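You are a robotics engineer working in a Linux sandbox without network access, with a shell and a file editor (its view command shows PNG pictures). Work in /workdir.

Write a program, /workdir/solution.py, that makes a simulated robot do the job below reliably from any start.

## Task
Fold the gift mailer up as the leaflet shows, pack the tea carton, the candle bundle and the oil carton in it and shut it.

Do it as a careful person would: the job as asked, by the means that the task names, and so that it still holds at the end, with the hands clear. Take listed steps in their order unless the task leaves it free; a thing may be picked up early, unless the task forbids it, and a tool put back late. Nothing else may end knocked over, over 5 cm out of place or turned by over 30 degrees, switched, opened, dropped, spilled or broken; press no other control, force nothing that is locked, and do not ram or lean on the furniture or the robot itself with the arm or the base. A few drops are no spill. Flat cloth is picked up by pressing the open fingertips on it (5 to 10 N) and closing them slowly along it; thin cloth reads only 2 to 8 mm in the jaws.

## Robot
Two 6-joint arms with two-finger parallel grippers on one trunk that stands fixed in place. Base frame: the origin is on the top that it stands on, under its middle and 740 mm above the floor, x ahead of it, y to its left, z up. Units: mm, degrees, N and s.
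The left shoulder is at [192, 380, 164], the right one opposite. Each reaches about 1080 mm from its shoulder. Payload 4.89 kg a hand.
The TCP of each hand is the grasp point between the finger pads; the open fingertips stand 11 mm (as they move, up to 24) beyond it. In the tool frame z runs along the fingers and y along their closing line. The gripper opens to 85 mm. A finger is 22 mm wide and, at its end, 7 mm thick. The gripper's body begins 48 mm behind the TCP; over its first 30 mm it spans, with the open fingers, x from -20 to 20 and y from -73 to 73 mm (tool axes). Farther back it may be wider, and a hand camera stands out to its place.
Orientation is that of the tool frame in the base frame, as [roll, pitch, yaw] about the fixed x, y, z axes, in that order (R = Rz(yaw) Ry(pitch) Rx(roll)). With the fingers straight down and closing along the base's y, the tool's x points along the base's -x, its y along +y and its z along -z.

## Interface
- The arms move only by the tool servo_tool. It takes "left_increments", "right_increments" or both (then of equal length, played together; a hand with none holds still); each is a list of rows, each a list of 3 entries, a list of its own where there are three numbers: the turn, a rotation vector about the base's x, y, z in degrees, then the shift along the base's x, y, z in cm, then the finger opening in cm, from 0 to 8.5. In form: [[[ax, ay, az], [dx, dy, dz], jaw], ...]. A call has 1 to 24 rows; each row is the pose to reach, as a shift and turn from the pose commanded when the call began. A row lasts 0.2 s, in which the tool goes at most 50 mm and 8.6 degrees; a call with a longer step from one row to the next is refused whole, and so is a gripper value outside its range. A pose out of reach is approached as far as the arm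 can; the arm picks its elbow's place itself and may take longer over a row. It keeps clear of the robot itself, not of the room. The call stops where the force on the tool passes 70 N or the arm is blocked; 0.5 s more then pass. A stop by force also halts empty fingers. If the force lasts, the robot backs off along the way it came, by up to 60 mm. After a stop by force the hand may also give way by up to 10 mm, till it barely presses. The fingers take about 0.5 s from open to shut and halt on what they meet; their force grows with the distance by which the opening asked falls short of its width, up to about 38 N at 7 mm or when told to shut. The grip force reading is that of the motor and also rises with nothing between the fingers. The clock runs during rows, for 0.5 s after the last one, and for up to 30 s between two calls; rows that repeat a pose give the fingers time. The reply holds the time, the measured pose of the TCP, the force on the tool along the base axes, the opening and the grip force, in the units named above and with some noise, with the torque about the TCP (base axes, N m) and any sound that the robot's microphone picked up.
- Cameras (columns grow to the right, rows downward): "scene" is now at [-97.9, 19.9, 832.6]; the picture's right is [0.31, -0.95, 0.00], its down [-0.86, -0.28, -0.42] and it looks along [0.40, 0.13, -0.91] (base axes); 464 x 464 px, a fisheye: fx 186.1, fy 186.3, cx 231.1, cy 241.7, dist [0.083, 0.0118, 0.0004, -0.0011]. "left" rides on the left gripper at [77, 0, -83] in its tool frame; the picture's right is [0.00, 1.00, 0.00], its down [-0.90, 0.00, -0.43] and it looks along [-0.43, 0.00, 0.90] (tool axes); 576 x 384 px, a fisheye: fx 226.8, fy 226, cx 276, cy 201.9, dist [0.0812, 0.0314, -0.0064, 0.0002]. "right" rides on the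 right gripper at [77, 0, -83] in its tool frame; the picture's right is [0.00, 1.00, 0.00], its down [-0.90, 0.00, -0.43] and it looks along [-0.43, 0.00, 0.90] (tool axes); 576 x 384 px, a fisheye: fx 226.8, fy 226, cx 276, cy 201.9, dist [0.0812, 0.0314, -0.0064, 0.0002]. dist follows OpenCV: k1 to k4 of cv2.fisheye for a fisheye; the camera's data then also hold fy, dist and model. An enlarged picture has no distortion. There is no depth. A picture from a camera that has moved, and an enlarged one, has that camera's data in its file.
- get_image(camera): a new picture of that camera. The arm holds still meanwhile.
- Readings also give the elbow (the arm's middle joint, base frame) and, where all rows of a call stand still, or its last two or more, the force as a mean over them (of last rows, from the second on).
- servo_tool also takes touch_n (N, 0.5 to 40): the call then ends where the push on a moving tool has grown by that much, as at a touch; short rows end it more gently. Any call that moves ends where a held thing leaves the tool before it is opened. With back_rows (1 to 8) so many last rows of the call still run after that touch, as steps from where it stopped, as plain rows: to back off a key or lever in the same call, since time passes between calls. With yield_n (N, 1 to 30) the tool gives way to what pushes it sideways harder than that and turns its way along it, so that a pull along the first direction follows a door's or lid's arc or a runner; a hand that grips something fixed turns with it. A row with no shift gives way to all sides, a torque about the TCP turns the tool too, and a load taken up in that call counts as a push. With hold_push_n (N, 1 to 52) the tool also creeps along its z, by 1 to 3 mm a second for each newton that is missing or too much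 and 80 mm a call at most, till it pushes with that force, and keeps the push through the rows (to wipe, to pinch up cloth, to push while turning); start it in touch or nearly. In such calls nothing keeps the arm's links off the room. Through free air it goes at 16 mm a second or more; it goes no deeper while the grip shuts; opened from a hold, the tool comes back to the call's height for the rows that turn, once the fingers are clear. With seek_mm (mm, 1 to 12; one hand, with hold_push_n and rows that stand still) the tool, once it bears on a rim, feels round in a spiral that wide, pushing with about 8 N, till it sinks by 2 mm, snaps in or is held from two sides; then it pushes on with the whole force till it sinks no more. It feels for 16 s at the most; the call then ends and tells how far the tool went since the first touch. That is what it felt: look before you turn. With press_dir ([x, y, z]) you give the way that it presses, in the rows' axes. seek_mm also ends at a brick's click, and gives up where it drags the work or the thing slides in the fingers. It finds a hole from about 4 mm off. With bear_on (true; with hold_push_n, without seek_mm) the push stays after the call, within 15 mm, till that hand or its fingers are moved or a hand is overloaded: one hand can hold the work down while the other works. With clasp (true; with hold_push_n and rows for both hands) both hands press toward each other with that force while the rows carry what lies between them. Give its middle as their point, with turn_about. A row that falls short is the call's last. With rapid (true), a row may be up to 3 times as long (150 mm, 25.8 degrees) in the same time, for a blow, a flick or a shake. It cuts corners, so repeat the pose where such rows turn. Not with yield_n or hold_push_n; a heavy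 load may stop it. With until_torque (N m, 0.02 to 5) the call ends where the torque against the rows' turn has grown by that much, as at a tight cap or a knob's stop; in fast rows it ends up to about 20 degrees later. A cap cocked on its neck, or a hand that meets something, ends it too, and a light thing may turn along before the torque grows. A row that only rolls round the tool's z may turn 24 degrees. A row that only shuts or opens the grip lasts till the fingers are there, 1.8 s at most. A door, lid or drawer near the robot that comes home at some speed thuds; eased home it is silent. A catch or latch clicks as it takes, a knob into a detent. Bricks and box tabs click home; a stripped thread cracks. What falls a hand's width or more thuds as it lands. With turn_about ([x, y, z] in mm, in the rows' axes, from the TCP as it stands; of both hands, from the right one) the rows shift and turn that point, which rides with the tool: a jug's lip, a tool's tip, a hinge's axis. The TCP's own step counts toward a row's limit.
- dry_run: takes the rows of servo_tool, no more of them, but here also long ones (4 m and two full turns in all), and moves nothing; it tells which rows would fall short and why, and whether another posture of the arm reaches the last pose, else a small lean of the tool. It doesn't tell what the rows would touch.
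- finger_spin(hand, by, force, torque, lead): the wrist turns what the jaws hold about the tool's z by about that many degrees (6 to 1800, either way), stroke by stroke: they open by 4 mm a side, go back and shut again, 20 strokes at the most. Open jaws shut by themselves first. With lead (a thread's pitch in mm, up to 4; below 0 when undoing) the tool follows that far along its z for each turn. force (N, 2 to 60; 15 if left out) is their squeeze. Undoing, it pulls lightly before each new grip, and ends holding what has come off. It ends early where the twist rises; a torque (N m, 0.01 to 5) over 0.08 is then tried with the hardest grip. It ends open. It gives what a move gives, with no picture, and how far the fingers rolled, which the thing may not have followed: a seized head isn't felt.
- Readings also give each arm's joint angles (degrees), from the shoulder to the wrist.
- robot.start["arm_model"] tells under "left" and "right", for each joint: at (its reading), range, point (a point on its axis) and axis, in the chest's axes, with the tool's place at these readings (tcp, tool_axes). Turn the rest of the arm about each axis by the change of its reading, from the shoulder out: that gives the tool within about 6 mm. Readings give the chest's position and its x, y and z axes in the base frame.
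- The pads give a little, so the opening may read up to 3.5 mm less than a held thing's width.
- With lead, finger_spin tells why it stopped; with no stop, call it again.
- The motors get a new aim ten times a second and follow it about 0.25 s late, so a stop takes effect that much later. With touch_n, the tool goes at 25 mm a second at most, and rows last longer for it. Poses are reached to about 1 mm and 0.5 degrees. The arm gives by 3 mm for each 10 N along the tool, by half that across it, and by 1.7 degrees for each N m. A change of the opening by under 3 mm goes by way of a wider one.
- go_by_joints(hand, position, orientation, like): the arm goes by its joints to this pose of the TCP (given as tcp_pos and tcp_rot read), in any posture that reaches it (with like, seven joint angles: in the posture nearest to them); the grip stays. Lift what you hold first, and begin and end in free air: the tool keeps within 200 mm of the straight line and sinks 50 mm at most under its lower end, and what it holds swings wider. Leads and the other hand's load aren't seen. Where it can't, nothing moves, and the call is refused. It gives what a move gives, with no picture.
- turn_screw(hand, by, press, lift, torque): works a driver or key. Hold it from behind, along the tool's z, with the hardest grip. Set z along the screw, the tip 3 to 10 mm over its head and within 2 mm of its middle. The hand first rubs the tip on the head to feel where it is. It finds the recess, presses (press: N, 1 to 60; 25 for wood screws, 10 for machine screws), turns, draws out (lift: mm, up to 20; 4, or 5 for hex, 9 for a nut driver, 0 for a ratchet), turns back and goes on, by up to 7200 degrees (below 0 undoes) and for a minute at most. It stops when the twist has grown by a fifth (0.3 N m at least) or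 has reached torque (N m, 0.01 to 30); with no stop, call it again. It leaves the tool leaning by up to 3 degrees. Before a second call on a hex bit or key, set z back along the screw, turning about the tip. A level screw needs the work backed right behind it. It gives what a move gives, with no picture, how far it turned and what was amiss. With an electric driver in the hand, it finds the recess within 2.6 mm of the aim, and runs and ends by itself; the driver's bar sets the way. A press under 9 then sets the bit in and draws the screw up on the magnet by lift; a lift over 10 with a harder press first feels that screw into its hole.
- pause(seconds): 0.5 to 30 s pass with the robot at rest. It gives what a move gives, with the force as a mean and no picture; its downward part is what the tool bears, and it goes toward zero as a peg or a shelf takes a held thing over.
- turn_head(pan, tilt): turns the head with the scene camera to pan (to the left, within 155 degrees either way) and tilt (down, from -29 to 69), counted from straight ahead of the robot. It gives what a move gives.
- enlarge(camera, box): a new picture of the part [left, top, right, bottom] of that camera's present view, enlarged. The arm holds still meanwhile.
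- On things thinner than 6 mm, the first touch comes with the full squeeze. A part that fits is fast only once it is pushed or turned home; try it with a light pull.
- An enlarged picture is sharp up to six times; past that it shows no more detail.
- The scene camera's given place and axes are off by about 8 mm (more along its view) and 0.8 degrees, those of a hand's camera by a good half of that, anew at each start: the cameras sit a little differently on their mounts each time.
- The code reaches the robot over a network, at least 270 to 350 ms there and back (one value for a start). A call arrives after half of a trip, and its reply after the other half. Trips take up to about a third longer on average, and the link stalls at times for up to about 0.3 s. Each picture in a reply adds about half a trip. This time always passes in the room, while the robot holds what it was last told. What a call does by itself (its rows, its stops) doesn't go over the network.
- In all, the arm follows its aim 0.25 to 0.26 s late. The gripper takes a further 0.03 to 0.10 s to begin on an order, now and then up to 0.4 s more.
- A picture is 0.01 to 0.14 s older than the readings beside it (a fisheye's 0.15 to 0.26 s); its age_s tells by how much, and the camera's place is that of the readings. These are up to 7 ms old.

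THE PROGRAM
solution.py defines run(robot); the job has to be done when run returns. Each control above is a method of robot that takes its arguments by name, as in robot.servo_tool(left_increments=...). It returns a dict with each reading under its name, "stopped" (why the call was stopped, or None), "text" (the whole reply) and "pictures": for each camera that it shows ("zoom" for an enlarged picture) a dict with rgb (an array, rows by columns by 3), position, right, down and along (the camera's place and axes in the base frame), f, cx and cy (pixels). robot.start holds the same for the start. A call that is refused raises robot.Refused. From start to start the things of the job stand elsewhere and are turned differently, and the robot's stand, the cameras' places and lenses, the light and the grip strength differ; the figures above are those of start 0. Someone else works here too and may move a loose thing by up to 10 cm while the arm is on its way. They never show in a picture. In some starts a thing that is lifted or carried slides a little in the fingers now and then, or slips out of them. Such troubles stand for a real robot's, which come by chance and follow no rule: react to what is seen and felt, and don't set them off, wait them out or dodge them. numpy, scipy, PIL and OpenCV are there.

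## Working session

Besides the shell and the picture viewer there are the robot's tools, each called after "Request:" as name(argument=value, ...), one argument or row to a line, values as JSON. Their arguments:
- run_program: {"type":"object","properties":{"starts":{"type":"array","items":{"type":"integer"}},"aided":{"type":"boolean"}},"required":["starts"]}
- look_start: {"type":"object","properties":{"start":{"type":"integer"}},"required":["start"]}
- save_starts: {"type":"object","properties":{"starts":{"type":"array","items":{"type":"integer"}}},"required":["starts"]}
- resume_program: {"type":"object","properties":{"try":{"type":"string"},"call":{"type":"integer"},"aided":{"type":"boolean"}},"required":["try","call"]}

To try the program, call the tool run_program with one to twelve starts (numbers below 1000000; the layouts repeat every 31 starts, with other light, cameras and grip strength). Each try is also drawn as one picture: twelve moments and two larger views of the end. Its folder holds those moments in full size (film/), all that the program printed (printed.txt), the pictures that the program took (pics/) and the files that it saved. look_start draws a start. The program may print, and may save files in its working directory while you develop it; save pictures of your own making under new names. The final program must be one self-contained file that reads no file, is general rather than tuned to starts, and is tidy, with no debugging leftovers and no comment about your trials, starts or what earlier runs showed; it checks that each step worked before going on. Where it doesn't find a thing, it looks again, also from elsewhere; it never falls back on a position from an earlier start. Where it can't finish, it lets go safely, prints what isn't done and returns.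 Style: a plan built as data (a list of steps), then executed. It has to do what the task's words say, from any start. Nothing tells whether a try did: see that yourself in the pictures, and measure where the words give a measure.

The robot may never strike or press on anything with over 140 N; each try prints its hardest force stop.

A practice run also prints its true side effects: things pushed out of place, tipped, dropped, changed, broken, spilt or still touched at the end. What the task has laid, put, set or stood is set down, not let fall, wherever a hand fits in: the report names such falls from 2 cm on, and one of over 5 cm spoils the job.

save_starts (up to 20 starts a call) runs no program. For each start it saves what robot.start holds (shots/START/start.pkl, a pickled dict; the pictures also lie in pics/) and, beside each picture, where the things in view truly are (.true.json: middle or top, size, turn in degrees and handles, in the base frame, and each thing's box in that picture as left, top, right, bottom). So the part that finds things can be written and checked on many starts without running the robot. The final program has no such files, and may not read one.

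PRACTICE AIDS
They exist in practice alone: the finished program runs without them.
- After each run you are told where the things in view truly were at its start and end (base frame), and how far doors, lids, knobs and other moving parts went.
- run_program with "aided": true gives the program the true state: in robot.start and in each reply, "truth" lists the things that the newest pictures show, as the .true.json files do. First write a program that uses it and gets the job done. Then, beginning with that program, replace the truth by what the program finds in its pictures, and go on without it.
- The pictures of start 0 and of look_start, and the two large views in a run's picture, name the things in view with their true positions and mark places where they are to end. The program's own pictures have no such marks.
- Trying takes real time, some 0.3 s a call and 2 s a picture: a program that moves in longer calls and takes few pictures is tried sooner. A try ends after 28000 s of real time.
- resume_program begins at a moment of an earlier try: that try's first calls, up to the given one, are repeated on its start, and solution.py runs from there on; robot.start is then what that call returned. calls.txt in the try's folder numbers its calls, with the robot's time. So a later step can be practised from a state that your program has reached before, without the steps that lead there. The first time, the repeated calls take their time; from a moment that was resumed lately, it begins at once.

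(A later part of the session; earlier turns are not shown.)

```bash
cd /workdir; cat src/b_see.py
```

```text
# ---------------------------------------------------------------- pictures

def blur(image, sigma):
    return cv2.GaussianBlur(image, (0, 0), sigma)


def sample(image, pixels):
    """The image's values at these pixels, and 0 outside it."""
    grid = pixels.reshape(-1, pixels.shape[-2], 2).astype(np.float32)
    values = cv2.remap(image, grid[..., 0], grid[..., 1], cv2.INTER_LINEAR)
    return values.reshape(pixels.shape[:-1] + image.shape[2:])


class View:
    """A picture with its camera; fix is the shift and turn that correct the camera's given place."""

    def __init__(self, picture, fix=np.zeros(6)):
        self.picture, self.rgb = picture, np.asarray(picture['rgb'], np.float32)
        self.correct(fix)

    def correct(self, fix):
        axes = np.array([self.picture[name] for name in ('right', 'down', 'along')], float).T
        self.eye, self.axes = np.array(self.picture['position']) + axes @ fix[:3], axes @ turn(fix[3:])
        return self

    def pixels(self, points):
        camera = self.picture
        x, y, z = np.moveaxis((points - self.eye) @ self.axes, -1, 0)
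        if camera.get('model') == 'fisheye':
            radius = np.hypot(x, y) + 1e-9
            angle = np.arctan2(radius, z)
            scale = angle * np.polyval([*camera['dist'][::-1], 1], angle ** 2) / radius
        else:
            scale = 1 / np.maximum(z, 1e-3)
        return np.stack([camera['cx'] + camera['f'] * x * scale,
                         camera['cy'] + camera.get('fy', camera['f']) * y * scale], -1)

    def from_above(self, xs, ys, z):
        """A grid of points at this height, and the logarithms of the colours seen there."""
        grid = np.stack(np.meshgrid(xs, ys, [z], indexing='ij'), -1)[:, :, 0]
        return grid, np.log(sample(blur(self.rgb, 0.6), self.pixels(grid)) + 8)

    def sort_colours(self):
        """Card is less saturated than wood; what is not brown at all is robot or goods, and tells nothing."""
        logs = np.log(blur(self.rgb, 0.6) + 8)
        self.light, self.tint = logs[..., 1], logs[..., 2] - logs[..., 0]
        wood = np.percentile(self.tint[self.rgb[..., 0] > 40], 25)
        foreign = (self.tint > wood + 0.66) | (logs[..., 1] > logs[..., 0])
        foreign = cv2.morphologyEx(foreign.astype(np.uint8), cv2.MORPH_OPEN, np.ones((4, 4)))
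        self.open = 1 - cv2.dilate(foreign, np.ones((5, 5))).astype(np.float32)
        return self


def fingertips_seen(view, tip, R):
    """Where the shut fingertips at tip show in the picture, as a point beside the expected one, or None."""
    ray = (tip - view.eye) / norm(tip - view.eye)
    ahead = R[:, 2] - ray * (ray @ R[:, 2])
    ahead /= norm(ahead)
    across = np.cross(ray, ahead)
    steps = np.arange(-50, 50.1, 0.25)
    grid = tip + steps[:, None, None] * ahead + steps[:, None] * across
    brown = sample(view.rgb[..., 0] - view.rgb[..., 2], view.pixels(grid))
    grey = (brown < 0.45 * np.percentile(brown, 70)).astype(np.uint8)
    count, labels, stats, _ = cv2.connectedComponentsWithStats(cv2.morphologyEx(grey, cv2.MORPH_OPEN, np.ones((9, 9))))
    if count < 2:
        return None
    hand = labels == 1 + stats[1:, cv2.CC_STAT_AREA].argmax()
    end = steps[hand.sum(1) > 20][-1:]
    if not len(end) or abs(end[0]) > 38:
        return None
    rows = hand[(steps > end - 18) & (steps < end - 8)]
    low, high = steps[rows.argmax(1)], steps[::-1][rows[:, ::-1].argmax(1)]
    if not 11 < np.mean(high - low) < 36:
        return None
    corner = norm(vec(9, 6) * (ahead @ R[:, :2]))
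    return tip + ahead * (end[0] - corner) + across * np.mean(low + high) / 2


def camera_fix(sightings):
    """The correction of a camera that best explains where it saw known points: (view, point, pixel)."""
    def misfit(fix):
        errors = [(view.correct(fix).pixels(point) - pixel) * norm(point - view.eye) / view.picture['f']
                  for view, point, pixel in sightings]
        return np.concatenate(errors + [fix / (6, 6, 9, 0.6, 0.6, 0.6) * 0.5])

    result = least_squares(misfit, least_squares(misfit, np.zeros(6), loss='soft_l1').x, loss='cauchy', f_scale=1.5)
    return result.x, norm(result.fun[:-6].reshape(-1, 2), 1)


class Shape:
    """The mailer in one pose, as one view should show it."""

    def __init__(self, view, frame, angles):
        self.frame, self.angles = frame, angles
        self.places = panel_places(frame, angles)
        R, t = (np.array(column)[MARK_PANEL] for column in zip(*self.places.values()))
        points = np.einsum('nij,nj->ni', R, MARK_PLACE) + t
        self.points = points + R[..., 2] * np.sign(np.sum((view.eye - points) * R[..., 2], 1))[:, None] * CARD / 2
        self.ways = np.einsum('nij,nj->ni', R, MARK_WAY)
        self.pixels = view.pixels(self.points)
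        along = view.pixels(self.points + self.ways) - self.pixels
        self.scale = norm(along, 1) + 1e-9
        self.along = along / self.scale[:, None]
        self.across = self.along[:, ::-1] * (1, -1)
        beside = np.cross(self.points - view.eye, self.ways)
        beside /= norm(beside, 1)[:, None] + 1e-9
        self.beside = beside * np.sign(np.sum((view.pixels(self.points + beside) - self.pixels) * self.across, 1))[:, None]
        here, before, after = np.split(self.depths(view.eye, np.vstack(
            [self.points, self.points - 4 * self.beside, self.points + 4 * self.beside])), 3)
        self.shown = (here > 0.994) & (self.scale > 0.3 * self.scale.max())
        self.rim = np.isfinite(after) * 1. - np.isfinite(before)

    def depths(self, eye, points):
        """How far along the way from the eye to each point the first panel is met, as a share of that way."""
        nearest = np.full(len(points), np.inf)
        for name, (R, t) in self.places.items():
            start, rays = (eye - t) @ R, (points - eye) @ R
            share = -start[2] / np.where(abs(rays[:, 2]) < 1e-6, 1e-6, rays[:, 2])
            corners = np.array(PANELS[name].outline)
            sides = np.roll(corners, -1, 0) - corners
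            to = start[:2] + rays[:, None, :2] * share[:, None, None] - corners
            inside = (sides[:, 0] * to[..., 1] - sides[:, 1] * to[..., 0] > -norm(sides, 1)).all(1)
            nearest = np.where(inside, np.minimum(nearest, share), nearest)
        return nearest

    def evidence(self, view, offsets):
        """For each mark and each offset across it (in pixels) how much the picture shows that edge, from 0 to 1."""
        spread = np.linspace(-5, 5, 5)[:, None] * self.scale[:, None, None, None] * self.along[:, None, None]
        grid = self.pixels[:, None, None] + offsets[:, None, None] * self.across[:, None, None] + spread
        grid = grid.reshape(len(grid), -1, 2)

        def profile(image, shift=0.):
            return sample(image, grid + shift * self.across[:, None]).reshape(len(grid), -1, 5).mean(-1)

        def strength(value, half):
            return value ** 2 / (value ** 2 + half ** 2)

        before, after = profile(view.light, -2), profile(view.light, 2)
        line = np.maximum(0, (before + after) / 2 - profile(view.light))
        edge = strength(np.hypot(0.5 * (after - before), 1.5 * line), 0.06)
        rim = strength(np.maximum(0, (profile(view.tint, 1.2) - profile(view.tint, -1.2)) * self.rim[:, None]), 0.13)
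        known = (profile(view.open) > 0.99) * self.shown[:, None]
        return np.where(self.rim[:, None] != 0, 0.75 * rim + 0.25 * edge, edge), known

    def merit(self, view):
        """For each mark how much it speaks for this pose (above 0) or against it."""
        seen, known = self.evidence(view, vec(-1, 0, 1))
        return (seen.max(1) - 0.33) * known.all(1) * np.where(self.rim != 0, 1, 0.6)

    def trust(self, view):
        """The share of the outline that the picture shows where it should be."""
        merit = self.merit(view)[self.rim != 0]
        return np.sum(merit > 0) / (np.count_nonzero(merit) + 3)

    def motions(self):
        """How each mark moves with x, y, yaw and each hinge angle."""
        columns = [np.tile(axis, (len(self.points), 1)) for axis in (X, Y)]
        columns.append(np.cross(Z, self.points - self.frame.c) * math.radians(1))
        for name, hangs in zip(NAMES[1:], MARK_HANGS[1:]):
            (R, t), panel = self.places[name], PANELS[name]
            arms = self.points - t - R @ toward(panel.heading) * panel.hinge
            columns.append(np.cross(R @ toward(panel.heading - 90), arms) * hangs[:, None] * math.radians(1))
        return np.stack(columns, -1)


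def fit_shape(view, frame, angles):
    """Draw the mailer's edges onto those in the picture; creased hinges may give a little."""
    start = np.r_[frame.row, [angles[name] for name in NAMES[1:]]]
    stiffness = 1 / np.r_[15, 15, 8, np.where(start[3:], 4, 0.7)] ** 2
    state = start.copy()
    for blur_px in (5, 4, 3, 2, 1.4, 1, 1, 0):
        shape = Shape(view, Frame(*state[:3]), dict(zip(NAMES[1:], state[3:])))
        if not blur_px:
            return shape
        offsets = np.linspace(-3.2, 3.2, 25) * blur_px
        seen, known = shape.evidence(view, offsets)
        per_mm = np.sum((view.pixels(shape.points + shape.beside) - shape.pixels) * shape.across, 1)
        slopes = np.einsum('ni,nij->nj', shape.beside, shape.motions()) * per_mm[:, None]
        change = np.zeros(len(state))
        for _ in range(4):
            odds = seen ** 3 * known * np.exp(-0.5 * ((offsets - (slopes @ change)[:, None]) / blur_px) ** 2)
            total = odds.sum(1) + 1e-9
            weights = total / (total + 1 / blur_px) * np.where(shape.rim != 0, 1, 0.4) / (1 + blur_px ** 2)
            normal = slopes.T @ (slopes * weights[:, None]) + np.diag(stiffness)
            change = np.linalg.solve(normal, slopes.T @ (weights * (odds @ offsets) / total) + stiffness * (start - state))
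        state += change


def search_shape(view, frame, angles, xs, ys, yaws, count=4):
    """The few places among these where the mailer's outline fits best."""
    step = xs[1] - xs[0]
    shape = Shape(view, frame, angles)
    slope = np.dstack([cv2.Sobel(view.tint, cv2.CV_32F, *order) / 8 for order in ((1, 0), (0, 1))])
    slope *= (view.open / (norm(slope, 2) + 0.05))[..., None]
    slope = blur(slope, max(0.7, 0.6 * step * np.median(shape.scale)))
    shifts = np.stack(np.meshgrid(xs, ys, [0.], indexing='ij'), -1).reshape(-1, 1, 3)
    found = []
    for yaw in yaws:
        shape = Shape(view, Frame(*frame.c[:2], yaw), angles)
        use = np.flatnonzero(shape.shown * shape.rim)
        use = use[::1 + len(use) // 100]
        pixels = view.pixels(shape.points[use] - frame.c + shifts)
        inward = view.pixels((shape.points + shape.beside * shape.rim[:, None])[use] - frame.c + shifts) - pixels
        scores = (np.sum(sample(slope, pixels) * inward, -1) / (norm(inward, -1) + 1e-9)).mean(1)
        found += [(scores[i], Frame(*shifts[i, 0, :2], yaw)) for i in np.argsort(-scores)[:count]]
    best = []
    for _, place in sorted(found, key=lambda item: -item[0]):
        if len(best) < count and not any(place.near(other, 25, 12) for other in best):
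            best.append(place)
    return best


class Clutter:
    """Where the blank may not go: the leaflet, the walls, and round the given points of the goods."""
    CELLS = np.arange(-900, 901, 5.)

    def __init__(self, view, goods):
        grid, logs = view.from_above(self.CELLS, self.CELLS, 0)
        x, y = grid[..., 0], grid[..., 1]
        red, blue = logs[..., 0], logs[..., 2]
        table = (abs(x - 250) < 130) & (abs(y) < 350)
        paper = (blue - red > np.percentile((blue - red)[table], 30) + 0.4) & (red > np.median(red[table]) - 0.9)
        off_robot = ((x > 370) | (x < -60) & (abs(y) > 60)) & (abs(y) < 440)
        blocked = (paper & off_robot).astype(np.uint8)
        for operation, size in ((cv2.MORPH_OPEN, 2), (cv2.MORPH_CLOSE, 25), (cv2.MORPH_OPEN, 9)):
            blocked = cv2.morphologyEx(blocked, operation, np.ones((size, size)))
        for outline in cv2.findContours(blocked, cv2.RETR_EXTERNAL, cv2.CHAIN_APPROX_SIMPLE)[0]:
            cv2.fillConvexPoly(blocked, cv2.convexHull(outline), 1)
        if len(goods):
            board = cv2.convexHull(np.rint(goods[:, 1::-1] / 5 + 180).astype(np.int32))
            cv2.polylines(cv2.fillConvexPoly(blocked, board, 1), [board], True, 1, 10)
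        self.room = 5 * (cv2.distanceTransform(1 - blocked, cv2.DIST_L2, 5)
                         - cv2.distanceTransform(blocked, cv2.DIST_L2, 5))

    def clearance(self, points):
        """The least distance to it of each row of points x + iy."""
        i, j = (np.clip(np.rint(part / 5).astype(int) + 180, 0, 360) for part in (points.real, points.imag))
        return self.room[i, j].min(-1)


def green(red, green, blue):
    return green - np.maximum(red, blue) > 0.14


def purple(red, green, blue):
    return (blue - green > 0.2) & (red - green > 0.07)


def yellow(red, green, blue):
    brown = red - blue > 0.3
    return (2 * green - red - blue > np.median((2 * green - red - blue)[brown]) + 0.36) & (red > green)


def find_item(view, item, middle, half, ground):
    """Where an item lies on the ground within half of middle, and by how many mm its outline is off; or None."""
    level = ground + item.size[2] / 2
    span = np.arange(-half, half, 1.25)
    grid, logs = view.from_above(middle[0] + span, middle[1] + span, level)
    mask = cv2.morphologyEx(item.colour(*np.moveaxis(logs, -1, 0)).astype(np.uint8), cv2.MORPH_OPEN, np.ones((4, 4)))
    count, labels = cv2.connectedComponents(cv2.dilate(mask, np.ones((item.bridge, item.bridge))))
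    ways = np.array([toward(angle)[:2] for angle in range(0, 360, 10)])
    signs = np.array([(a, b, c) for a in (-1, 1) for b in (-1, 1) for c in (-1, 1)])
    found = []
    for label in range(1, count):
        points = grid[(labels == label) & (mask > 0)][:, :2]
        if not 0.15 < len(points) * 1.25 ** 2 / (item.size[0] * item.size[1]) < 2.5:
            continue
        centre, sides, angle = cv2.minAreaRect(points.astype(np.float32))
        extents = (points @ ways.T).max(0)

        def misfit(state):
            corners = Frame(*state[:3])(signs * item.size * (0.5, 0.5, item.edges) + Z * level) - view.eye
            seen = view.eye + corners * (level - view.eye[2]) / corners[:, 2:]
            return np.r_[(seen[:, :2] @ ways.T).max(0) + state[3] - extents, state[3]]

        result = least_squares(misfit, [*centre, angle + 90 * (sides[0] < sides[1]), 0], loss='soft_l1')
        found.append((Frame(*result.x[:3]), math.sqrt(np.mean(result.fun ** 2))))
    return min(found, key=lambda item: item[1], default=None)
```

```bash
cd /workdir; cat src/c_arms.py src/d_job.py
```

```text
# ---------------------------------------------------------------- the arms

WRIST = 266


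def aim(camera, lean=0, to=0):
    """The tool pointing down with its camera at one heading, then leaned with its wrist toward another."""
    x = toward(camera)
    return turn(toward(to + 90) * lean) @ np.column_stack([x, np.cross(-Z, x), -Z])


def tip_length(gap):
    """How far the fingertips stand beyond the TCP."""
    return float(np.interp(gap, [0, 10, 20, 30, 45, 60, 72, 85], [23.9, 24.1, 24, 23.4, 21.7, 19, 15.7, 11]))


def behind(point, way, R):
    """The middle of the shut fingertips when their corner that leads along way is at point."""
    return point - sum(np.sign(axis @ way) * half * axis
                       for axis, half in ((R[:, 0], 11), (R[:, 1], 7)) if abs(axis @ way) > 0.02)


def droop(R, gap=0):
    """How far the lowest corner of leaning fingertips hangs below their middle."""
    x, y, z = abs(R[2])
    return 11 * x + (3.5 + gap / 2) * y + 3.5 * (math.hypot(y, z) - z)


class Rig:
    """The robot and its newest readings."""

    def __init__(self, robot):
        self.robot, self.reading, self.clicks = robot, robot.start, 0
        self.hands = {LEFT: Hand(self, LEFT, 1), RIGHT: Hand(self, RIGHT, -1)}

    def call(self, control, **arguments):
        try:
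            reply = getattr(self.robot, control)(**arguments)
        except self.robot.Refused as refusal:
            raise Trouble(f'{control} was refused: {refusal}') from refusal
        if 'left_tcp_pos' in reply:
            self.reading = reply
        self.clicks += str(reply.get('heard')).count('click')
        return reply

    def pause(self, seconds):
        self.call('pause', seconds=seconds)

    def play(self, paths, **options):
        """Send hands along their rows. After a stop, tell why and how many rows were done."""
        count = max(map(len, paths.values()))
        for first in range(0, count, 24):
            numbers = range(first, min(count, first + 24))
            rows = {hand: [path[min(i, len(path) - 1)] for i in numbers] for hand, path in paths.items()}
            why = self.call('servo_tool', **options, **{
                hand.name + '_increments': [hand.increment(*row) for row in rows[hand]] for hand in rows})['stopped']
            for hand in rows:
                hand.tcp, hand.R, hand.gap = rows[hand][-1]
                if why or any(name.startswith(hand.name + ' hand out of reach') for name in self.reading):
                    hand.believe()
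                elif 'hold_push_n' in options:
                    hand.tcp = hand.measured()[0]
                elif numbers.stop == count and norm(hand.force) < 1.2:
                    hand.believe(0.5)
            if why and ('passed its limit' in why or 'blocked' in why):
                raise Trouble(why.split(';')[0])
            if why:
                row = re.search(r'row (\d+)', why)
                return why, first + (int(row.group(1)) - 1 if row else len(numbers) - 1)
        return None, count

    def travel(self, goals, height):
        """Move hands together through free air."""
        paths = {hand: hand.rows(hand.route(goal, height)) for hand, goal in goals.items()}
        if paths:
            self.play(paths)


class Hand:
    """One arm, steered by key poses of its fingertips; tcp, R and gap are what it was last told."""

    def __init__(self, rig, name, side):
        self.rig, self.name, self.side = rig, name, side
        self.base = vec(60, 420 * side, 0)
        self.park = Key(vec(350, 790 * side, 300), aim(180))
        self.tcp, self.R = self.measured()
        self.gap = self.opening

    @property
    def other(self):
        return self.rig.hands[RIGHT if self.name == LEFT else LEFT]

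    @property
    def force(self):
        return np.array(self.rig.reading[self.name + '_wrist_force'])

    @property
    def opening(self):
        return float(np.clip(self.rig.reading[self.name + '_finger_gap'], 0, 85))

    @property
    def tip(self):
        tcp, R = self.measured()
        return tcp + R[:, 2] * tip_length(self.opening)

    @property
    def here(self):
        return Key(self.tcp + self.R[:, 2] * tip_length(self.gap), self.R, self.gap)

    def measured(self):
        tcp, angles = (self.rig.reading[self.name + part] for part in ('_tcp_pos', '_tcp_rot'))
        return np.array(tcp, float), Rotation.from_euler('xyz', angles, degrees=True).as_matrix()

    def believe(self, share=1):
        """Take the measured pose for the commanded one, wholly or in part."""
        tcp, R = self.measured()
        share = 1 if norm(tcp - self.tcp) > 5 else share
        self.tcp = self.tcp + (tcp - self.tcp) * share
        self.R = turn(Rotation.from_matrix(R @ self.R.T).as_rotvec(degrees=True) * share) @ self.R

    def increment(self, tcp, R, gap):
        rotation = Rotation.from_matrix(R @ self.R.T).as_rotvec(degrees=True)
        return [rotation.round(3).tolist(), ((tcp - self.tcp) / 10).round(3).tolist(), round(float(gap) / 10, 3)]

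    def posture(self, key):
        """The tilt of the tool and the heading of its camera, counted so as not to cross the wrist's end stop."""
        axis = np.cross(-Z, key.R[:, 2])
        tilt = axis / max(norm(axis), 1e-9) * math.degrees(math.atan2(norm(axis), -key.R[2, 2]))
        stop = self.end_stop(key.tip - key.R[:, 2] * WRIST)
        return np.r_[tilt, stop + (heading(turn(-tilt) @ key.R[:, 0]) - stop) % 360]

    def end_stop(self, wrist):
        out = (wrist - self.base)[:2]
        return heading(out) + self.side * math.degrees(math.asin(min(1, 134 / norm(out))))

    def ease(self, key):
        """How many degrees the wrist is from its end stop in this pose."""
        return 180 - abs(self.posture(key)[3] - self.end_stop(key.tip - key.R[:, 2] * WRIST) - 180)

    def rows(self, keys, degrees=8):
        """The rows (TCP, orientation, gap) that lead through these keys."""
        rows, last = [], self.here
        for key in keys:
            start = self.posture(last)
            change = self.posture(key) - start
            shift = key.tip - last.tip
            count = math.ceil(max(
                0.5, norm(shift - (key.R - last.R)[:, 2] * 24) / 46, norm(shift) / key.step - 1e-6,
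                norm(change) / degrees + abs(change[3]) * norm(change[:3]) / 2000, abs(key.gap - last.gap) / 30))
            for share in np.arange(1, count + 1) / count:
                posture, gap = start + change * share, last.gap + (key.gap - last.gap) * share
                R = turn(posture[:3]) @ aim(posture[3])
                rows.append((last.tip + shift * share - R[:, 2] * tip_length(gap), R, gap))
            last = key
        return rows

    def route(self, goal, height, radius=350):
        """Keys that lead to the goal round the arm's own base, at this height or more."""
        start = self.here
        keys = [start._replace(tip=vec(*start.tip[:2], min(110, height)))] if start.tip[2] < min(110, height) else []
        first, last = (key.tip - key.R[:, 2] * WRIST - self.base for key in (start, goal))
        for share in np.linspace(0, 1, int(norm((goal.tip - start.tip)[:2]) / 100) + 2):
            posture = self.posture(start) * (1 - share) + self.posture(goal) * share
            R = turn(posture[:3]) @ aim(posture[3])
            out = toward(heading(first) * (1 - share) + heading(last) * share)
            tip = self.base + out * max(radius, norm((first + (last - first) * share)[:2])) + R[:, 2] * WRIST
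            tip[2] = max(height, start.tip[2] + (goal.tip[2] - start.tip[2]) * share)
            keys.append(Key(tip, R, goal.gap if share else start.gap, goal.step))
        return keys + [goal]

    def go(self, *keys, degrees=8, holding=False, **options):
        """Move through these keys, and tell whether a touch ended it."""
        rows = self.rows(keys, degrees)
        for _ in range(6):
            why, done = self.rig.play({self: rows}, **options)
            if not why or 'left the tool' not in why:
                return bool(why)
            if holding:
                break
            tcp, R, gap = rows[done]
            self.gap = self.opening
            rows = self.rows([Key(tcp + R[:, 2] * tip_length(gap), R, gap)]) + rows[done + 1:]
        raise Trouble(f'the {self.name} hand lost its hold')

    def travel(self, goal, height=200):
        self.go(*self.route(goal, height))
        if norm(self.tip - goal.tip) > 12:
            raise Trouble(f'the {self.name} hand does not get there')

    def lower(self, *keys):
        """Come down through what should be free air."""
        if self.go(*keys, touch_n=6) or norm(self.tip - keys[-1].tip) > 6:
            raise Trouble(f'something is in the way of the {self.name} hand')
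        self.believe()

    def shift(self, by, rows=1, **options):
        here = self.here
        return self.go(*[here._replace(tip=here.tip + by * (i + 1) / rows) for i in range(rows)], **options)

    def press(self, force, rows, by=0 * Z, **options):
        """Press straight down."""
        self.shift(by, rows, hold_push_n=force, press_dir=[0, 0, -1], **options)

    def lift_off(self, height=120):
        here = self.here
        self.go(here._replace(tip=here.tip + Z * 20, step=10), here._replace(tip=here.tip + Z * height))

    def back_out(self):
        """Let go and draw the fingers out along their own line."""
        here = self.here
        if self.opening > 1.5 and self.opening > self.gap:
            here = Key(self.tip, here.R, min(85, self.opening + 10))
            self.go(here, here, here)
        if here.tip[2] < 150:
            clear = here.tip + Z * 4 - here.R[:, 2] * 40
            self.go(here._replace(tip=here.tip + Z * 4), here._replace(tip=clear, step=10),
                    here._replace(tip=vec(*clear[:2], 190), step=25))

# ---------------------------------------------------------------- what the robot knows

# Poses in which the left fingertips stand out against the table; the right hand mirrors them.
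SHOWN_FINGERS = [((330, 110, 35), 45, 90), ((200, 140, 35), 35, 15), ((330, 330, 35), 35, 0), ((300, 130, 200), 45, 90)]


class Job:
    """The robot, the mailer as last seen, and which hand holds it down."""

    def __init__(self, robot):
        self.rig = Rig(robot)
        self.hands = self.rig.hands
        self.fixes = {camera: np.zeros(6) for camera in (SCENE, LEFT, RIGHT)}
        self.wide, self.clutter, self.site = None, None, None
        self.box, self.angles, self.holder = None, dict.fromkeys(NAMES[1:], 0), None
        self.last_seen = {}

    def park(self, *hands, height=300):
        self.rig.travel({hand: hand.park for hand in hands or self.hands.values()
                         if norm(hand.here.tip - hand.park.tip) > 30}, height)

    def release(self):
        """Lift the hand that holds the mailer down."""
        if self.holder:
            hand, self.holder = self.holder[0], None
            hand.lift_off()
            self.park(hand, height=220)

    def withdraw(self):
        """Both hands let go, the one that holds the mailer down last."""
        holder, self.holder = self.holder, None
        for hand in sorted(self.hands.values(), key=lambda hand: bool(holder) and hand is holder[0]):
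            for move in (hand.back_out, partial(self.park, hand)):
                try:
                    move()
                except Trouble as trouble:
                    print(f'While withdrawing: {trouble}')

    def view(self, camera):
        return View(self.rig.call('get_image', camera=camera)['pictures'][camera], self.fixes[camera])

    def look_round(self, pan=0):
        self.rig.call('turn_head', pan=pan, tilt=65)
        self.wide = self.view(SCENE).sort_colours()

    def close_view(self, points, margin):
        """An enlarged picture of these points, with a margin in pixels."""
        pixels = self.wide.pixels(np.array(points))
        half = np.ptp(pixels, axis=0).max() / 2 + margin
        middle = np.clip((pixels.min(0) + pixels.max(0)) / 2, half, len(self.wide.rgb) - half)
        box = np.rint(np.r_[middle - half, middle + half]).astype(int).tolist()
        return View(self.rig.call('enlarge', camera=SCENE, box=box)['pictures']['zoom'], self.fixes[SCENE])

    def mailer_view(self, frame, states, margin):
        points = [Shape(self.wide, frame, {**self.angles, **state}).points for state in states]
        return self.close_view(np.vstack(points), margin).sort_colours()

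    def best_fit(self, view, frames, states):
        fits = [(fit_shape(view, frame, {**self.angles, **state}), state) for frame in frames for state in states]
        return max(fits, key=lambda fit: fit[0].merit(view).sum())

    def look(self, states=({},)):
        """Find the mailer again near where it was, and tell which of these states its hinges are in."""
        if self.box is None:
            return self.search(states)
        view = self.mailer_view(self.box, states, 8)
        shape, state = self.best_fit(view, [self.box], states)
        if shape.trust(view) < 0.78 or not shape.frame.near(self.box, 12, 5):
            view, (x, y, yaw), span = self.mailer_view(self.box, states, 28), self.box.row, np.arange(-125, 126, 5.)
            frames = [place for guess in (state, states[-1]) for place in search_shape(
                view, self.box, {**self.angles, **guess}, x + span, y + span, yaw + np.arange(-42, 43, 3), 2)]
            frame = self.best_fit(view, [shape.frame] + frames, [state, states[-1]])[0].frame
            view = self.mailer_view(frame, states, 8)
            shape, state = self.best_fit(view, [frame], states)
            if shape.trust(view) < 0.55:
                self.box = None
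                raise Trouble('the mailer is not where it was')
        self.box = shape.frame
        self.angles.update(state)
        return state

    def search(self, states):
        """Look for the mailer all over the table, with the head turned several ways if need be."""
        self.withdraw()
        for pan in (0, 30, -30):
            self.look_round(pan)
            frames = [place for state in (states[0], states[-1])[:len(states)] for place in search_shape(
                self.wide, Frame(200, 0, 0), {**self.angles, **state},
                np.arange(-60, 520, 10.), np.arange(-560, 561, 10.), np.arange(-180, 180, 4), 3)]
            for frame in frames:
                view = self.mailer_view(frame, states, 8)
                shape, _ = self.best_fit(view, [frame], states)
                if shape.trust(view) > 0.7:
                    self.box = shape.frame
                    if pan:
                        self.look_round()
                    return self.look(states)
        raise Trouble('the mailer is nowhere to be seen')

    def hover(self, hand, key, height=200):
        """Bring a hand to a key pose over the mailer, and make sure that the mailer has stayed."""
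        before = self.box
        hand.travel(before.key(*key), height)
        self.look()
        if not self.box.near(before, 12, 6):
            raise Trouble('the mailer has moved')
        return self.box


def calibrate(job):
    """Correct the given places of all three cameras by where they see the fingertips."""
    job.park(height=380)
    job.look_round()
    sightings = {camera: [] for camera in job.fixes}
    for (x, y, z), lean, to in SHOWN_FINGERS:
        job.rig.travel({hand: Key(vec(x, y * hand.side, z), aim(180, lean, to * hand.side))
                        for hand in job.hands.values()}, 150)
        job.rig.pause(0.5)
        for hand in job.hands.values():
            views = {SCENE: job.close_view([hand.tip], 30)}
            if len(sightings[hand.name]) < 2:
                views[hand.name] = job.view(hand.name)
            for camera, view in views.items():
                seen = fingertips_seen(view, hand.tip, hand.measured()[1])
                if seen is not None and (camera == SCENE or norm(seen - hand.tip) < 13):
                    sightings[camera].append((view, hand.tip, view.pixels(seen)))
    job.park()
    for camera, seen in sightings.items():
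        fix, errors = camera_fix(seen)
        if camera == SCENE and np.sum(errors < 2.5) < 5:
            raise Trouble('the fingertips are not seen well')
        job.fixes[camera] = fix
    job.look_round()
```

```bash
cd /workdir; cat src/e_slide.py src/f_fold.py
```

```text
# ---------------------------------------------------------------- moving the mailer about
# The planner takes poses as rows (x, y, yaw) and points as complex numbers.

HALF_OUTLINE = [152 - 127j, 242 - 56j, 242 + 56j, 147 + 200j, 82 + 311j]
CORNERS = np.array(HALF_OUTLINE + [-p.conjugate() for p in HALF_OUTLINE] + [-128j, 311j])
# Points of the flat blank's edge, each with the heading along which a finger can push there.
PUSH_POINTS = [(30 - 128j, 90), (70 - 128j, 90), (110 - 127j, 90), (205 - 56j, 90), (205 + 56j, 270),
               (152 - 92j, 180), (238 + 0j, 180), (152 + 92j, 180), (137 + 171j, 147), (146 + 200j, 180),
               (82 + 288j, 180), (117 + 229j, 245), (20 + 311j, 270), (60 + 311j, 270)]
PUSH_POINTS += [(-p.conjugate(), 180 - way) for p, way in PUSH_POINTS]
BLANK_MIDDLE, BLANK_SPREAD = 61j, 155

# Where the back wall is raised, where the rest is done, and the way from one to the other.
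Site = namedtuple('Site', 'back route main')


def choose_site(clutter):
    ahead = np.arange(300, 600, 5.)
    free = min(ahead[clutter.clearance(ahead[:, None] + 1j * np.arange(-150, 151, 25)) <= 0], default=600)
    if free > 540:
        return Site(Frame(290, -15, 0), [], Frame(315, 0, -90))
    route = [Frame(370, 300, -30), Frame(330, 230, -70), Frame(262, 150, -90)]
    return Site(Frame(385, 320, 0), route, Frame(np.clip(free - 145, 255, 300), 0, -90))


def world(poses, points):
    return (poses[..., :1] + 1j * poses[..., 1:2]) + np.exp(1j * np.radians(poses[..., 2:])) * np.asarray(points)


def arm_room(side, wrists, near, far=760):
    """The mm to spare with the wrist of the arm on that side over these points."""
    base = 60 + 420j * side
    reach = abs(wrists - base)
    nearest_mast = base + (wrists - base) * np.clip((-base * np.conj(wrists - base)).real / reach ** 2, 0, 1)
    return np.minimum.reduce([reach - near, far - reach, abs(wrists - 150 + 400j * side) - 200, abs(wrists) - 155,
                              abs(nearest_mast) - 75, wrists.real + 70, 425 - wrists.real]).min(-1)


def front_room(poses, clutter):
    """The mm to spare for raising the front wall with the blank in these poses."""
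    def at(*points):
        return world(poses, points)

    wall, left_base = at(*[u + v for u in (-152, -76, 0, 76, 152) for v in (-128j, -61j, 0)]), 60 + 420j
    x, y, yaw = np.moveaxis(poses, -1, 0)
    return np.minimum.reduce([
        arm_room(-1, at(-30 - 140j, -30 - 61j), 300, 770), abs(at(150 + 50j, 70 - 61j) - left_base).min(-1) - 265,
        390 - at(-30 - 128j)[..., 0].real, abs(at(-107 - 135j, -107 - 61j)).min(-1) - 110,
        abs(wall).min(-1) - 75, abs(wall - left_base).min(-1) - 105, clutter.clearance(at(-150j)) - 50,
        x - 130, 370 - x, y + 40, (45 - abs(wrap(yaw - 10))) * 3])


def pushed(poses, point, way, lengths):
    """The poses after that point of the edge has been pushed by these lengths."""
    along = np.exp(1j * np.radians(way))
    bend = (np.conj(point - BLANK_MIDDLE) * along).imag / BLANK_SPREAD ** 2
    pole = BLANK_MIDDLE + 1j * along / bend
    angles = np.sign(bend) * lengths / abs(point - pole)
    middles = world(poses, pole * (1 - np.exp(1j * angles)))
    return np.stack([middles.real, middles.imag, poses[..., 2:] + np.degrees(angles)], -1)


def plan_push(box, clutter):
    """The first of the few pushes that best bring the front wall within reach: hand, point, heading, length."""
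    poses, firsts, costs = box.row[None], None, np.zeros(1)
    lengths = np.arange(0, 321, 32.)
    least = min(10, clutter.clearance(world(box.row, CORNERS)) - 5)
    best_cost, best = np.inf, None
    for depth in range(5):
        grown = []
        for number, (point, way) in enumerate(PUSH_POINTS):
            after = pushed(poses, point, way, lengths)
            along = np.exp(1j * np.radians(after[..., 2:] + way))
            finger = world(after, [point]) - 10 * along
            free = np.minimum.reduce([
                (clutter.clearance(world(after, CORNERS)) - least) * 2, clutter.clearance(finger) - 50,
                after[..., 0] + 20, 370 - world(after, [BLANK_MIDDLE])[..., 0].real])
            rooms = np.minimum.accumulate([np.minimum(free, arm_room(
                side, finger, np.where((along * np.conj(finger - 60 - 420j * side)).real > 0, 150, 275)))
                for side in (1, -1)], 2)
            i, j = np.nonzero((rooms.max(0) > 0) & (lengths > 0))
            tightness = np.maximum(0, 30 - rooms.max(0)[i, j]) * (1.5 if depth else 0.7)
            first = firsts[i] if depth else np.c_[rooms.argmax(0)[i, j], np.full(len(j), number), j]
            grown.append((after[i, j], first, costs[i] + 40 + lengths[j] / 20 + tightness))
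        poses, firsts, costs = (np.concatenate(part) for part in zip(*grown))
        if not len(poses):
            break
        short = np.maximum(0, 30 - front_room(poses, clutter))
        totals = costs + 1.5 * short + 10 * np.maximum(0, short - 25)
        if totals.min() < best_cost:
            best_cost, best = totals.min(), firsts[totals.argmin()]
        if best_cost < costs.min() + 40:
            break
        order = np.argsort(costs + 0.3 * np.hypot(poses[:, 0] - 250, poses[:, 1] - 220) + 0.5 * short)
        keep = order[np.sort(np.unique(np.round(poses[order] / (25, 25, 12)), axis=0, return_index=True)[1])][:1200]
        poses, firsts, costs = poses[keep], firsts[keep], costs[keep]
    if best is None:
        raise Trouble('no hand can push the blank')
    return (LEFT, RIGHT)[best[0]], *PUSH_POINTS[best[1]], lengths[best[2]]


def push(job, name, point, way, length):
    """Push the flat blank at its edge with the shut fingertips."""
    hand, box, edge, along = job.hands[name], job.box, vec(point.real, point.imag, 0), toward(way)
    frames = [Frame(*row) for row in pushed(box.row, point, way, np.linspace(0, length, int(length / 20) + 1))]

    def comfort(camera):
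        ease = min(hand.ease(frame.key(edge, aim(camera))) for frame in frames)
        from_mast = min(norm(frame(edge + toward(camera) * 80)) for frame in frames)
        return 4 * min(45, ease) + min(180, from_mast)

    camera = max(way, way + 180, key=comfort)

    def key(frame, back, z, step=45):
        out = frame(edge) - hand.base
        R = aim(camera, 32 * ramp(norm(out), 280, 152), heading(out) - frame.yaw)
        return frame.key(vec(*behind(edge - along * back, along, R)[:2], z + droop(R)), R, 0, step)

    job.park(hand.other)
    hand.travel(key(box, 16, 110), 130)
    hand.go(key(box, 16, 22))
    hand.lower(key(box, 16, 6, 12))
    hand.go(key(box, 14, 1.3, 3))
    for part in np.array_split(np.array(frames), int(length / 70) + 1):
        riding = hand.tip[2] - droop(hand.R) > 2.5 and hand.force[2] > 1.5
        if riding or hand.go(*[key(frame, 0, 1.3, 5) for frame in part], touch_n=6):
            break
        job.box = part[-1]
    here = hand.here
    hand.go(here._replace(tip=here.tip - job.box.R @ along * 4 + Z * 8, step=6), here._replace(tip=here.tip + Z * 110))
    job.park(hand)


def bring_within_reach(job):
    for _ in range(10):
        if front_room(job.box.row, job.clutter) > 0:
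            return
        push(job, *plan_push(job.box, job.clutter))
        job.look()
    raise Trouble('the blank does not come within reach')


def carry(job, name, u, frames):
    """Pinch the raised front wall and slide the mailer along these frames."""
    hand = job.hands[name]
    job.release()
    job.park(hand.other)

    def key(frame, z, gap, step=45):
        return frame.key((u, -62, z), aim(180), gap, step)

    box = job.hover(hand, ((u, -66, 130), aim(180), 50))
    hand.go(key(box, 90, 50))
    hand.lower(key(box, 36, 50, 25))
    hand.go(key(box, 36, 12), *[key(box, 36, 0)] * 3)
    keys = []
    for goal in frames:
        count = int(abs(wrap(goal.yaw - box.yaw)) / 15) + 1
        keys += [key(box.between(goal, (i + 1) / count), 36, 0, 22) for i in range(count)]
        box = goal
    job.box = box
    hand.go(*keys, degrees=5, holding=True)
    hand.go(key(box, 36, 12), key(box, 36, 45), key(box, 40, 45), key(box, 160, 45))
    job.park(hand)
    job.look()


def to_back_site(job):
    goal, (x, y, yaw) = job.site.back, job.box.row
    if not job.box.near(goal, 20, 6):
        y = max(y, 260) if job.site.route else min(y, 150)
        halfway = Frame(max(x, 200) if job.site.route else goal.c[0], y, wrap(yaw) / 2)
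        carry(job, LEFT, 70, [halfway, goal] if norm(job.box.c - goal.c) > 110 else [goal])
    if not job.box.near(goal, 20, 6):
        raise Trouble('the mailer did not follow the hand')


def to_main_site(job):
    goal = job.site.main
    if job.site.route and not job.box.near(goal, 150, 45):
        carry(job, LEFT, 70, job.site.route + [goal])
    if not job.box.near(goal, 15, 6):
        carry(job, RIGHT, 0, [goal])
    if not job.box.near(goal, 15, 6):
        raise Trouble('the mailer did not follow the hand')

# ---------------------------------------------------------------- folding the walls

# A hand that holds the mailer down: the spot on its floor, the tool's pose, and a pose to lean into low down.
Hold = namedtuple('Hold', 'hand spot R tucked', defaults=(None,))
DWELL = 5


def hold_down(job, hold):
    if job.holder and job.holder[1] is hold:
        return
    job.release()
    hand = job.hands[hold.hand]

    def key(spot, R, z, step=45):
        return Key(vec(*spot, CARD + droop(R) + z), R, 0, step)

    box = job.hover(hand, key(hold.spot, hold.R, 140), 220)
    hand.go(box.key(*key(hold.spot, hold.R, 85)))
    hand.lower(box.key(*key(hold.spot, hold.R, 6, 20)))
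    last = box.key(*key(*(hold.tucked or (hold.spot, hold.R)), 4))
    hand.go(last)
    job.holder = hand, hold
    hand.press(40, 4, bear_on=True)
    if abs(hand.tip[2] + 4 - last.tip[2]) > 4.5 or hand.force[2] < 25:
        raise Trouble('the hand does not bear on the floor of the mailer')
    job.look()
    if not job.box.near(box, 10, 5):
        raise Trouble('the mailer has moved')


def leaning(box, out, camera, point, lean, skew=0, step=12):
    """The leading corner of the fingertips at this point, with the wrist leaning out along that heading."""
    R = aim(camera + skew, lean, out + skew)
    return box.key(behind(point, Z * 0.5 - toward(out), R), R, 0, step)


def behind_wall(box, out, camera, hinge, angle, radius, lean, step=12):
    """The fingertips against the outer face of a wall that stands at this angle."""
    R, face = aim(camera, lean, out), toward(out) * -sin(angle) + Z * cos(angle)
    point = hinge + (toward(out) * cos(angle) + Z * sin(angle)) * radius - face * CARD / 2
    return box.key(behind(point, Z * 0.5 - toward(out) if angle <= 90 else face, R), R, 0, step)


def lift_edge(box, hand, edge, out, camera, radius, top, force=9):
    """Push on the edge of a flat flap and lift it by friction, so that it stays up far enough to get under it."""
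    R, outward = aim(camera), box.R @ toward(out)
    start = vec(*edge, 0) + toward(out) * 15
    hand.go(box.key(start + Z * 110, R), box.key(start + Z * 22, R))
    hand.lower(box.key(start + Z * 6, R, 0, 12))
    hand.go(box.key(start + Z * 2, R, 0, 4))
    hand.press(3, 6)
    distance = (hand.tip - box(start)) @ outward + 8 + force / 2.6
    for _ in range(6):
        hand.press(3, max(2, int(distance / 2)), -outward * distance)
        missing = force - hand.force @ outward
        if missing < 2.5:
            break
        distance = min(4, missing / 2.2)
    else:
        raise Trouble('the fingers do not meet the edge of the flap')
    here = hand.here
    hand.go(*[here._replace(tip=here.tip + (Z * sin(angle) - outward * (1 - cos(angle))) * radius)
              for angle in np.linspace(0, top, int(top / 2.4) + 1)[1:]],
            hold_push_n=force, press_dir=(-outward * cos(top / 2) - Z * sin(top / 2)).tolist())
    tip = hand.here.tip
    hand.go(Key(tip + outward * 20 + Z * 8, here.R, 0, 8), Key(vec(*(tip + outward * 55)[:2], 45), here.R))


def overfold(box, hand, key, inward, top):
    """Fold a wall far past upright and wait, so that it springs back to upright."""
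    hand.go(*[key(angle) for angle in (100, 115, 130)], *[key(angle, 2.5) for angle in (140, 150, top + 3)])
    onward = box.R @ (inward * sin(top) + Z * cos(top))
    for _ in range(4):
        short = (key(top).tip - hand.tip) @ onward
        if short < 1 or norm(hand.force) > 35:
            break
        hand.shift(onward * min(5, short * 1.3), 4)
    hand.rig.pause(DWELL)
    hand.go(*[key(angle) for angle in (140, 120, 100, 90)])


def raise_front(job):
    hand, box, u = job.hands[RIGHT], job.box, -30

    def under(v, z, step):
        return leaning(box, -90, 180, vec(u, -v, z), 40, 0, step)

    def key(angle, step=12):
        lean = np.interp(angle, [70, 90, 110, 130, 150], [40, 35, 25, 15, 10])
        return behind_wall(box, -90, 180, vec(u, -61.5, 1.5), angle, 54 - 6 * ramp(angle, 35, 110), lean, step)

    hand.travel(box.key((u, -170, 130), aim(180)))
    if job.angles['front'] < 15:
        lift_edge(box, hand, (u, -128), -90, 180, 67, 48)
    hand.go(under(142, 32, 30), under(135, 10, 12), under(123, 11, 6), under(117, 22, 6), key(35), key(70), key(90))
    overfold(box, hand, key, Y, 150)
    hand.shift(box.R @ vec(-10, -25, 110), 3)
    job.park(hand)


def raise_back(job):
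    """Get under the tuck flap, swing the lid up with the back wall, then fold the wall over from below the lid."""
    hand, box = job.hands[LEFT], job.box
    room = ramp(box.c[0], 380, 290)
    u = 35 * room

    def under(v, z, lean, skew, step=20):
        return leaning(box, 90, 180, vec(u, v, z), lean, -skew * room, step)

    def arc(angle, radius, step=25):
        return under(61.5 + radius * cos(angle), 1.5 + radius * sin(angle), 42, 25 * ramp(angle, 100, 40), step)

    hand.travel(box.key((u, 326, 150), aim(180)))
    if job.angles['back'] < 15:
        lift_edge(box, hand, (u, 311), 90, 180, 62, 66)
        hand.go(under(325, 40, 40, 25), under(319, 11, 40, 25, 15), under(305, 12, 40, 25, 6), arc(7, 238, 8),
                arc(13, 231, 12), *[arc(angle, 228 + 0.08 * angle) for angle in range(20, 101, 10)],
                *[arc(angle, 237, 40) for angle in (90, 75, 60, 45)])
    hand.go(arc(38, 280, 40), under(280, 20, 50, 25, 40), under(170, 20, 50, 25, 40), under(135, 26, 50, 25, 15),
            under(110, 38, 50, 20, 15), under(85, 50, 50, 10, 15), under(63, 54, 50, 0, 15))
    overfold(box, hand, lambda angle, step=12: behind_wall(box, 90, 180, vec(u, 61.5, 1.5), angle, 53, 48, step), -Y, 161)
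    hand.go(under(120, 35, 50, 15), under(200, 35, 50, 25, 30), under(290, 120, 30, 25, 45),
            box.key((u, 300, 300), aim(180)))
    job.park(hand)


def side_hand(job, side):
    """The hand at that side of the mailer, the sign of u there, and the heading outward."""
    return job.hands[side], SIDES[side], 90 - 90 * SIDES[side]


def step_aside(job, side):
    hand, sign, out = side_hand(job, side)
    hand.travel(job.box.key((230 * sign, 0, 190), aim(45 * sign - 90, 10, out)), 190)


def fold_ear(job, side, end):
    """Sweep the ear of the front (-1) or back (1) wall round into the box."""
    (hand, sign, out), box = side_hand(job, side), job.box

    def pose(angle):
        if end > 0:
            low = ramp(angle, 60, -40)
            return aim(out + 25 * low * sign, 28 + 17 * low, out + 25 * low * sign)
        camera = out + sign * (min(angle, 130) - 90)
        return aim(camera, 11 if 10 < angle < 80 else 15, camera)

    def key(angle, z, clear=0, radius=45, step=12):
        along, onward = vec(sign * cos(angle), -end * sin(angle), 0), vec(-sign * sin(angle), -end * cos(angle), 0)
        R = pose(angle)
        tip = behind(vec(94 * sign, 61.5 * end, 0) + along * radius - onward * (CARD / 2 + clear), onward, R)
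        return box.key((*tip[:2], z + droop(R)), R, 0, step)

    step_aside(job, side)
    if end > 0:
        hand.go(box.key((165 * sign, 30, 100), pose(90)), key(0, 70, 0, 100, 45), key(-40, 12, 0, 95, 30),
                key(-42, 8, 12, 80, 20), key(-42, 7, 10, 50))
    else:
        hand.go(box.key((165 * sign, 0, 100), pose(90)), key(-35, 85, 14, 45, 45), key(-35, 7, 12, 45, 30))
    hand.go(*[key(*row) for row in ((-30, 7), (-15, 7), (0, 7), (15, 9), (30, 13), (50, 17), (70, 19))])
    hand.go(*[key(*row) for row in ((90, 19), (110, 18), (130, 17), (156, 16))])
    job.rig.pause(DWELL)
    hand.go(*[key(*row) for row in ((140, 12), (120, 8), (100, 6), (80, 6))],
            box.key((135 * sign, 15 * end, 45), pose(90)), box.key((160 * sign, 25 * (end > 0), 100), pose(90)))
    step_aside(job, side)


def square_walls(job, side):
    """Nudge the back and the front wall upright, so that the side walls can close over their ears."""
    (hand, sign, out), box = side_hand(job, side), job.box
    R, beside = aim(out - 40 * sign, 52, 90 - 40 * sign), box.key((230 * sign, 0, 140), aim(out - 45 * sign, 15, out))

    def back(u, v, z, step=30):
        return box.key(behind(vec(u * sign, v, z), Z * 0.5 - Y, R), R, 0, step)

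    def front(v, z, step=30):
        return leaning(box, -90, out, vec(60 * sign, -v, z), 10, 0, step)

    way = [back(240, 110, 70, 45), back(175, 120, 22), back(110, 115, 22), back(72, 85, 38)]
    hand.go(*way, back(70, 61, 42, 5))
    hand.go(*way[::-1], beside, front(90, 130, 45), front(90, 52), front(61, 52, 6))
    hand.go(front(90, 52), front(90, 130), beside)


def raise_side(job, side):
    """Swing the side wall up from its far edge, then push it upright from outside."""
    (hand, sign, out), box = side_hand(job, side), job.box

    def under(u, z, lean, skew, step=20):
        return leaning(box, out, -90, vec(u * sign, 0, z), lean, 1.3 * skew * sign, step)

    def arc(angle, radius, step=20):
        return under(98.5 + radius * cos(angle), 1.5 + radius * sin(angle), 40, 28 * ramp(angle, 90, 40), step)

    step_aside(job, side)
    if job.angles[side + ' outer'] < 15:
        if job.angles[side + ' inner'] < 15:
            lift_edge(box, hand, (238.3 * sign, 0), out, -90, 68, 66)
        hand.go(under(252, 40, 40, 28), under(246, 11, 40, 28, 15), under(232, 12, 40, 28, 6), arc(11, 126, 8),
                arc(18, 120, 12), *[arc(angle, 117 + 0.03 * angle) for angle in (25, 35, 45)])
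        hand.go(*[arc(angle, 117 + 0.03 * angle) for angle in (55, 65, 75, 85, 95, 105, 112)])
        hand.go(*[arc(angle, 120, 40) for angle in (90, 75, 60, 45)], under(200, 50, 50, 28, 30))
    if job.angles[hand.other.name + ' outer'] < 80:
        square_walls(job, side)
    hand.go(under(230, 60, 50, 28, 40), under(185, 18, 50, 28, 30), under(150, 22, 50, 28),
            under(125, 36, 48, 22, 15), under(110, 48, 42, 10, 15), under(99, 58, 35, 0, 15))


def roll_side(job, side):
    """One finger keeps the outer wall up while the other rolls the inner wall in; then press the tabs home."""
    (hand, sign, out), box = side_hand(job, side), job.box
    clicks = job.rig.clicks

    def ray(angle):
        return toward(out) * cos(angle) + Z * sin(angle)

    def key(angle, radius, lean, outside):
        touch = vec(97 * sign, 0, 69.5) + ray(min(165, angle - 15)) * 7 + ray(angle) * radius + ray(angle - 90) * 5.5
        gap = np.clip((outside - touch[0] * sign) / cos(lean) - 3.5, 0, 75)
        return box.key(touch + ray(-lean) * (gap / 2 + 3.5), aim(-90, lean, out), gap, 8)

    def pinch(gap, u=95, step=45):
        return box.key((u * sign, 20, 26), aim(-90, 28, -90), gap, step)

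    hand.go(leaning(box, out, -90, vec(98 * sign, 0, 80), 35, 0, 8), *[key(*row) for row in (
        (120, 12, 32, 110), (135, 12, 30, 112), (150, 13, 28, 112), (165, 15, 27, 110), (180, 17, 27, 106),
        (195, 20, 27, 103))])
    hand.go(*[key(*row) for row in ((210, 26, 24, 102), (225, 32, 16, 101), (240, 40, 8, 101), (255, 45, 3, 101))])
    hand.go(box.key((90 * sign, 0, 26), aim(-90), 25), pinch(25, 90))
    for force in (20, 28, 36, 0, 20, 32, 45):
        if job.rig.clicks >= clicks + 2:
            break
        if not force or hand.gap > 20:
            hand.go(pinch(14, step=2), *[pinch(0)] * 3)
            hand.go(pinch(8), pinch(8))
        if force:
            hand.press(force, 6)
    here = hand.here
    hand.go(*[Key(here.tip + Z * 4, here.R, 30)] * 2, Key(here.tip + Z * 90, here.R, 30))
    step_aside(job, side)
```

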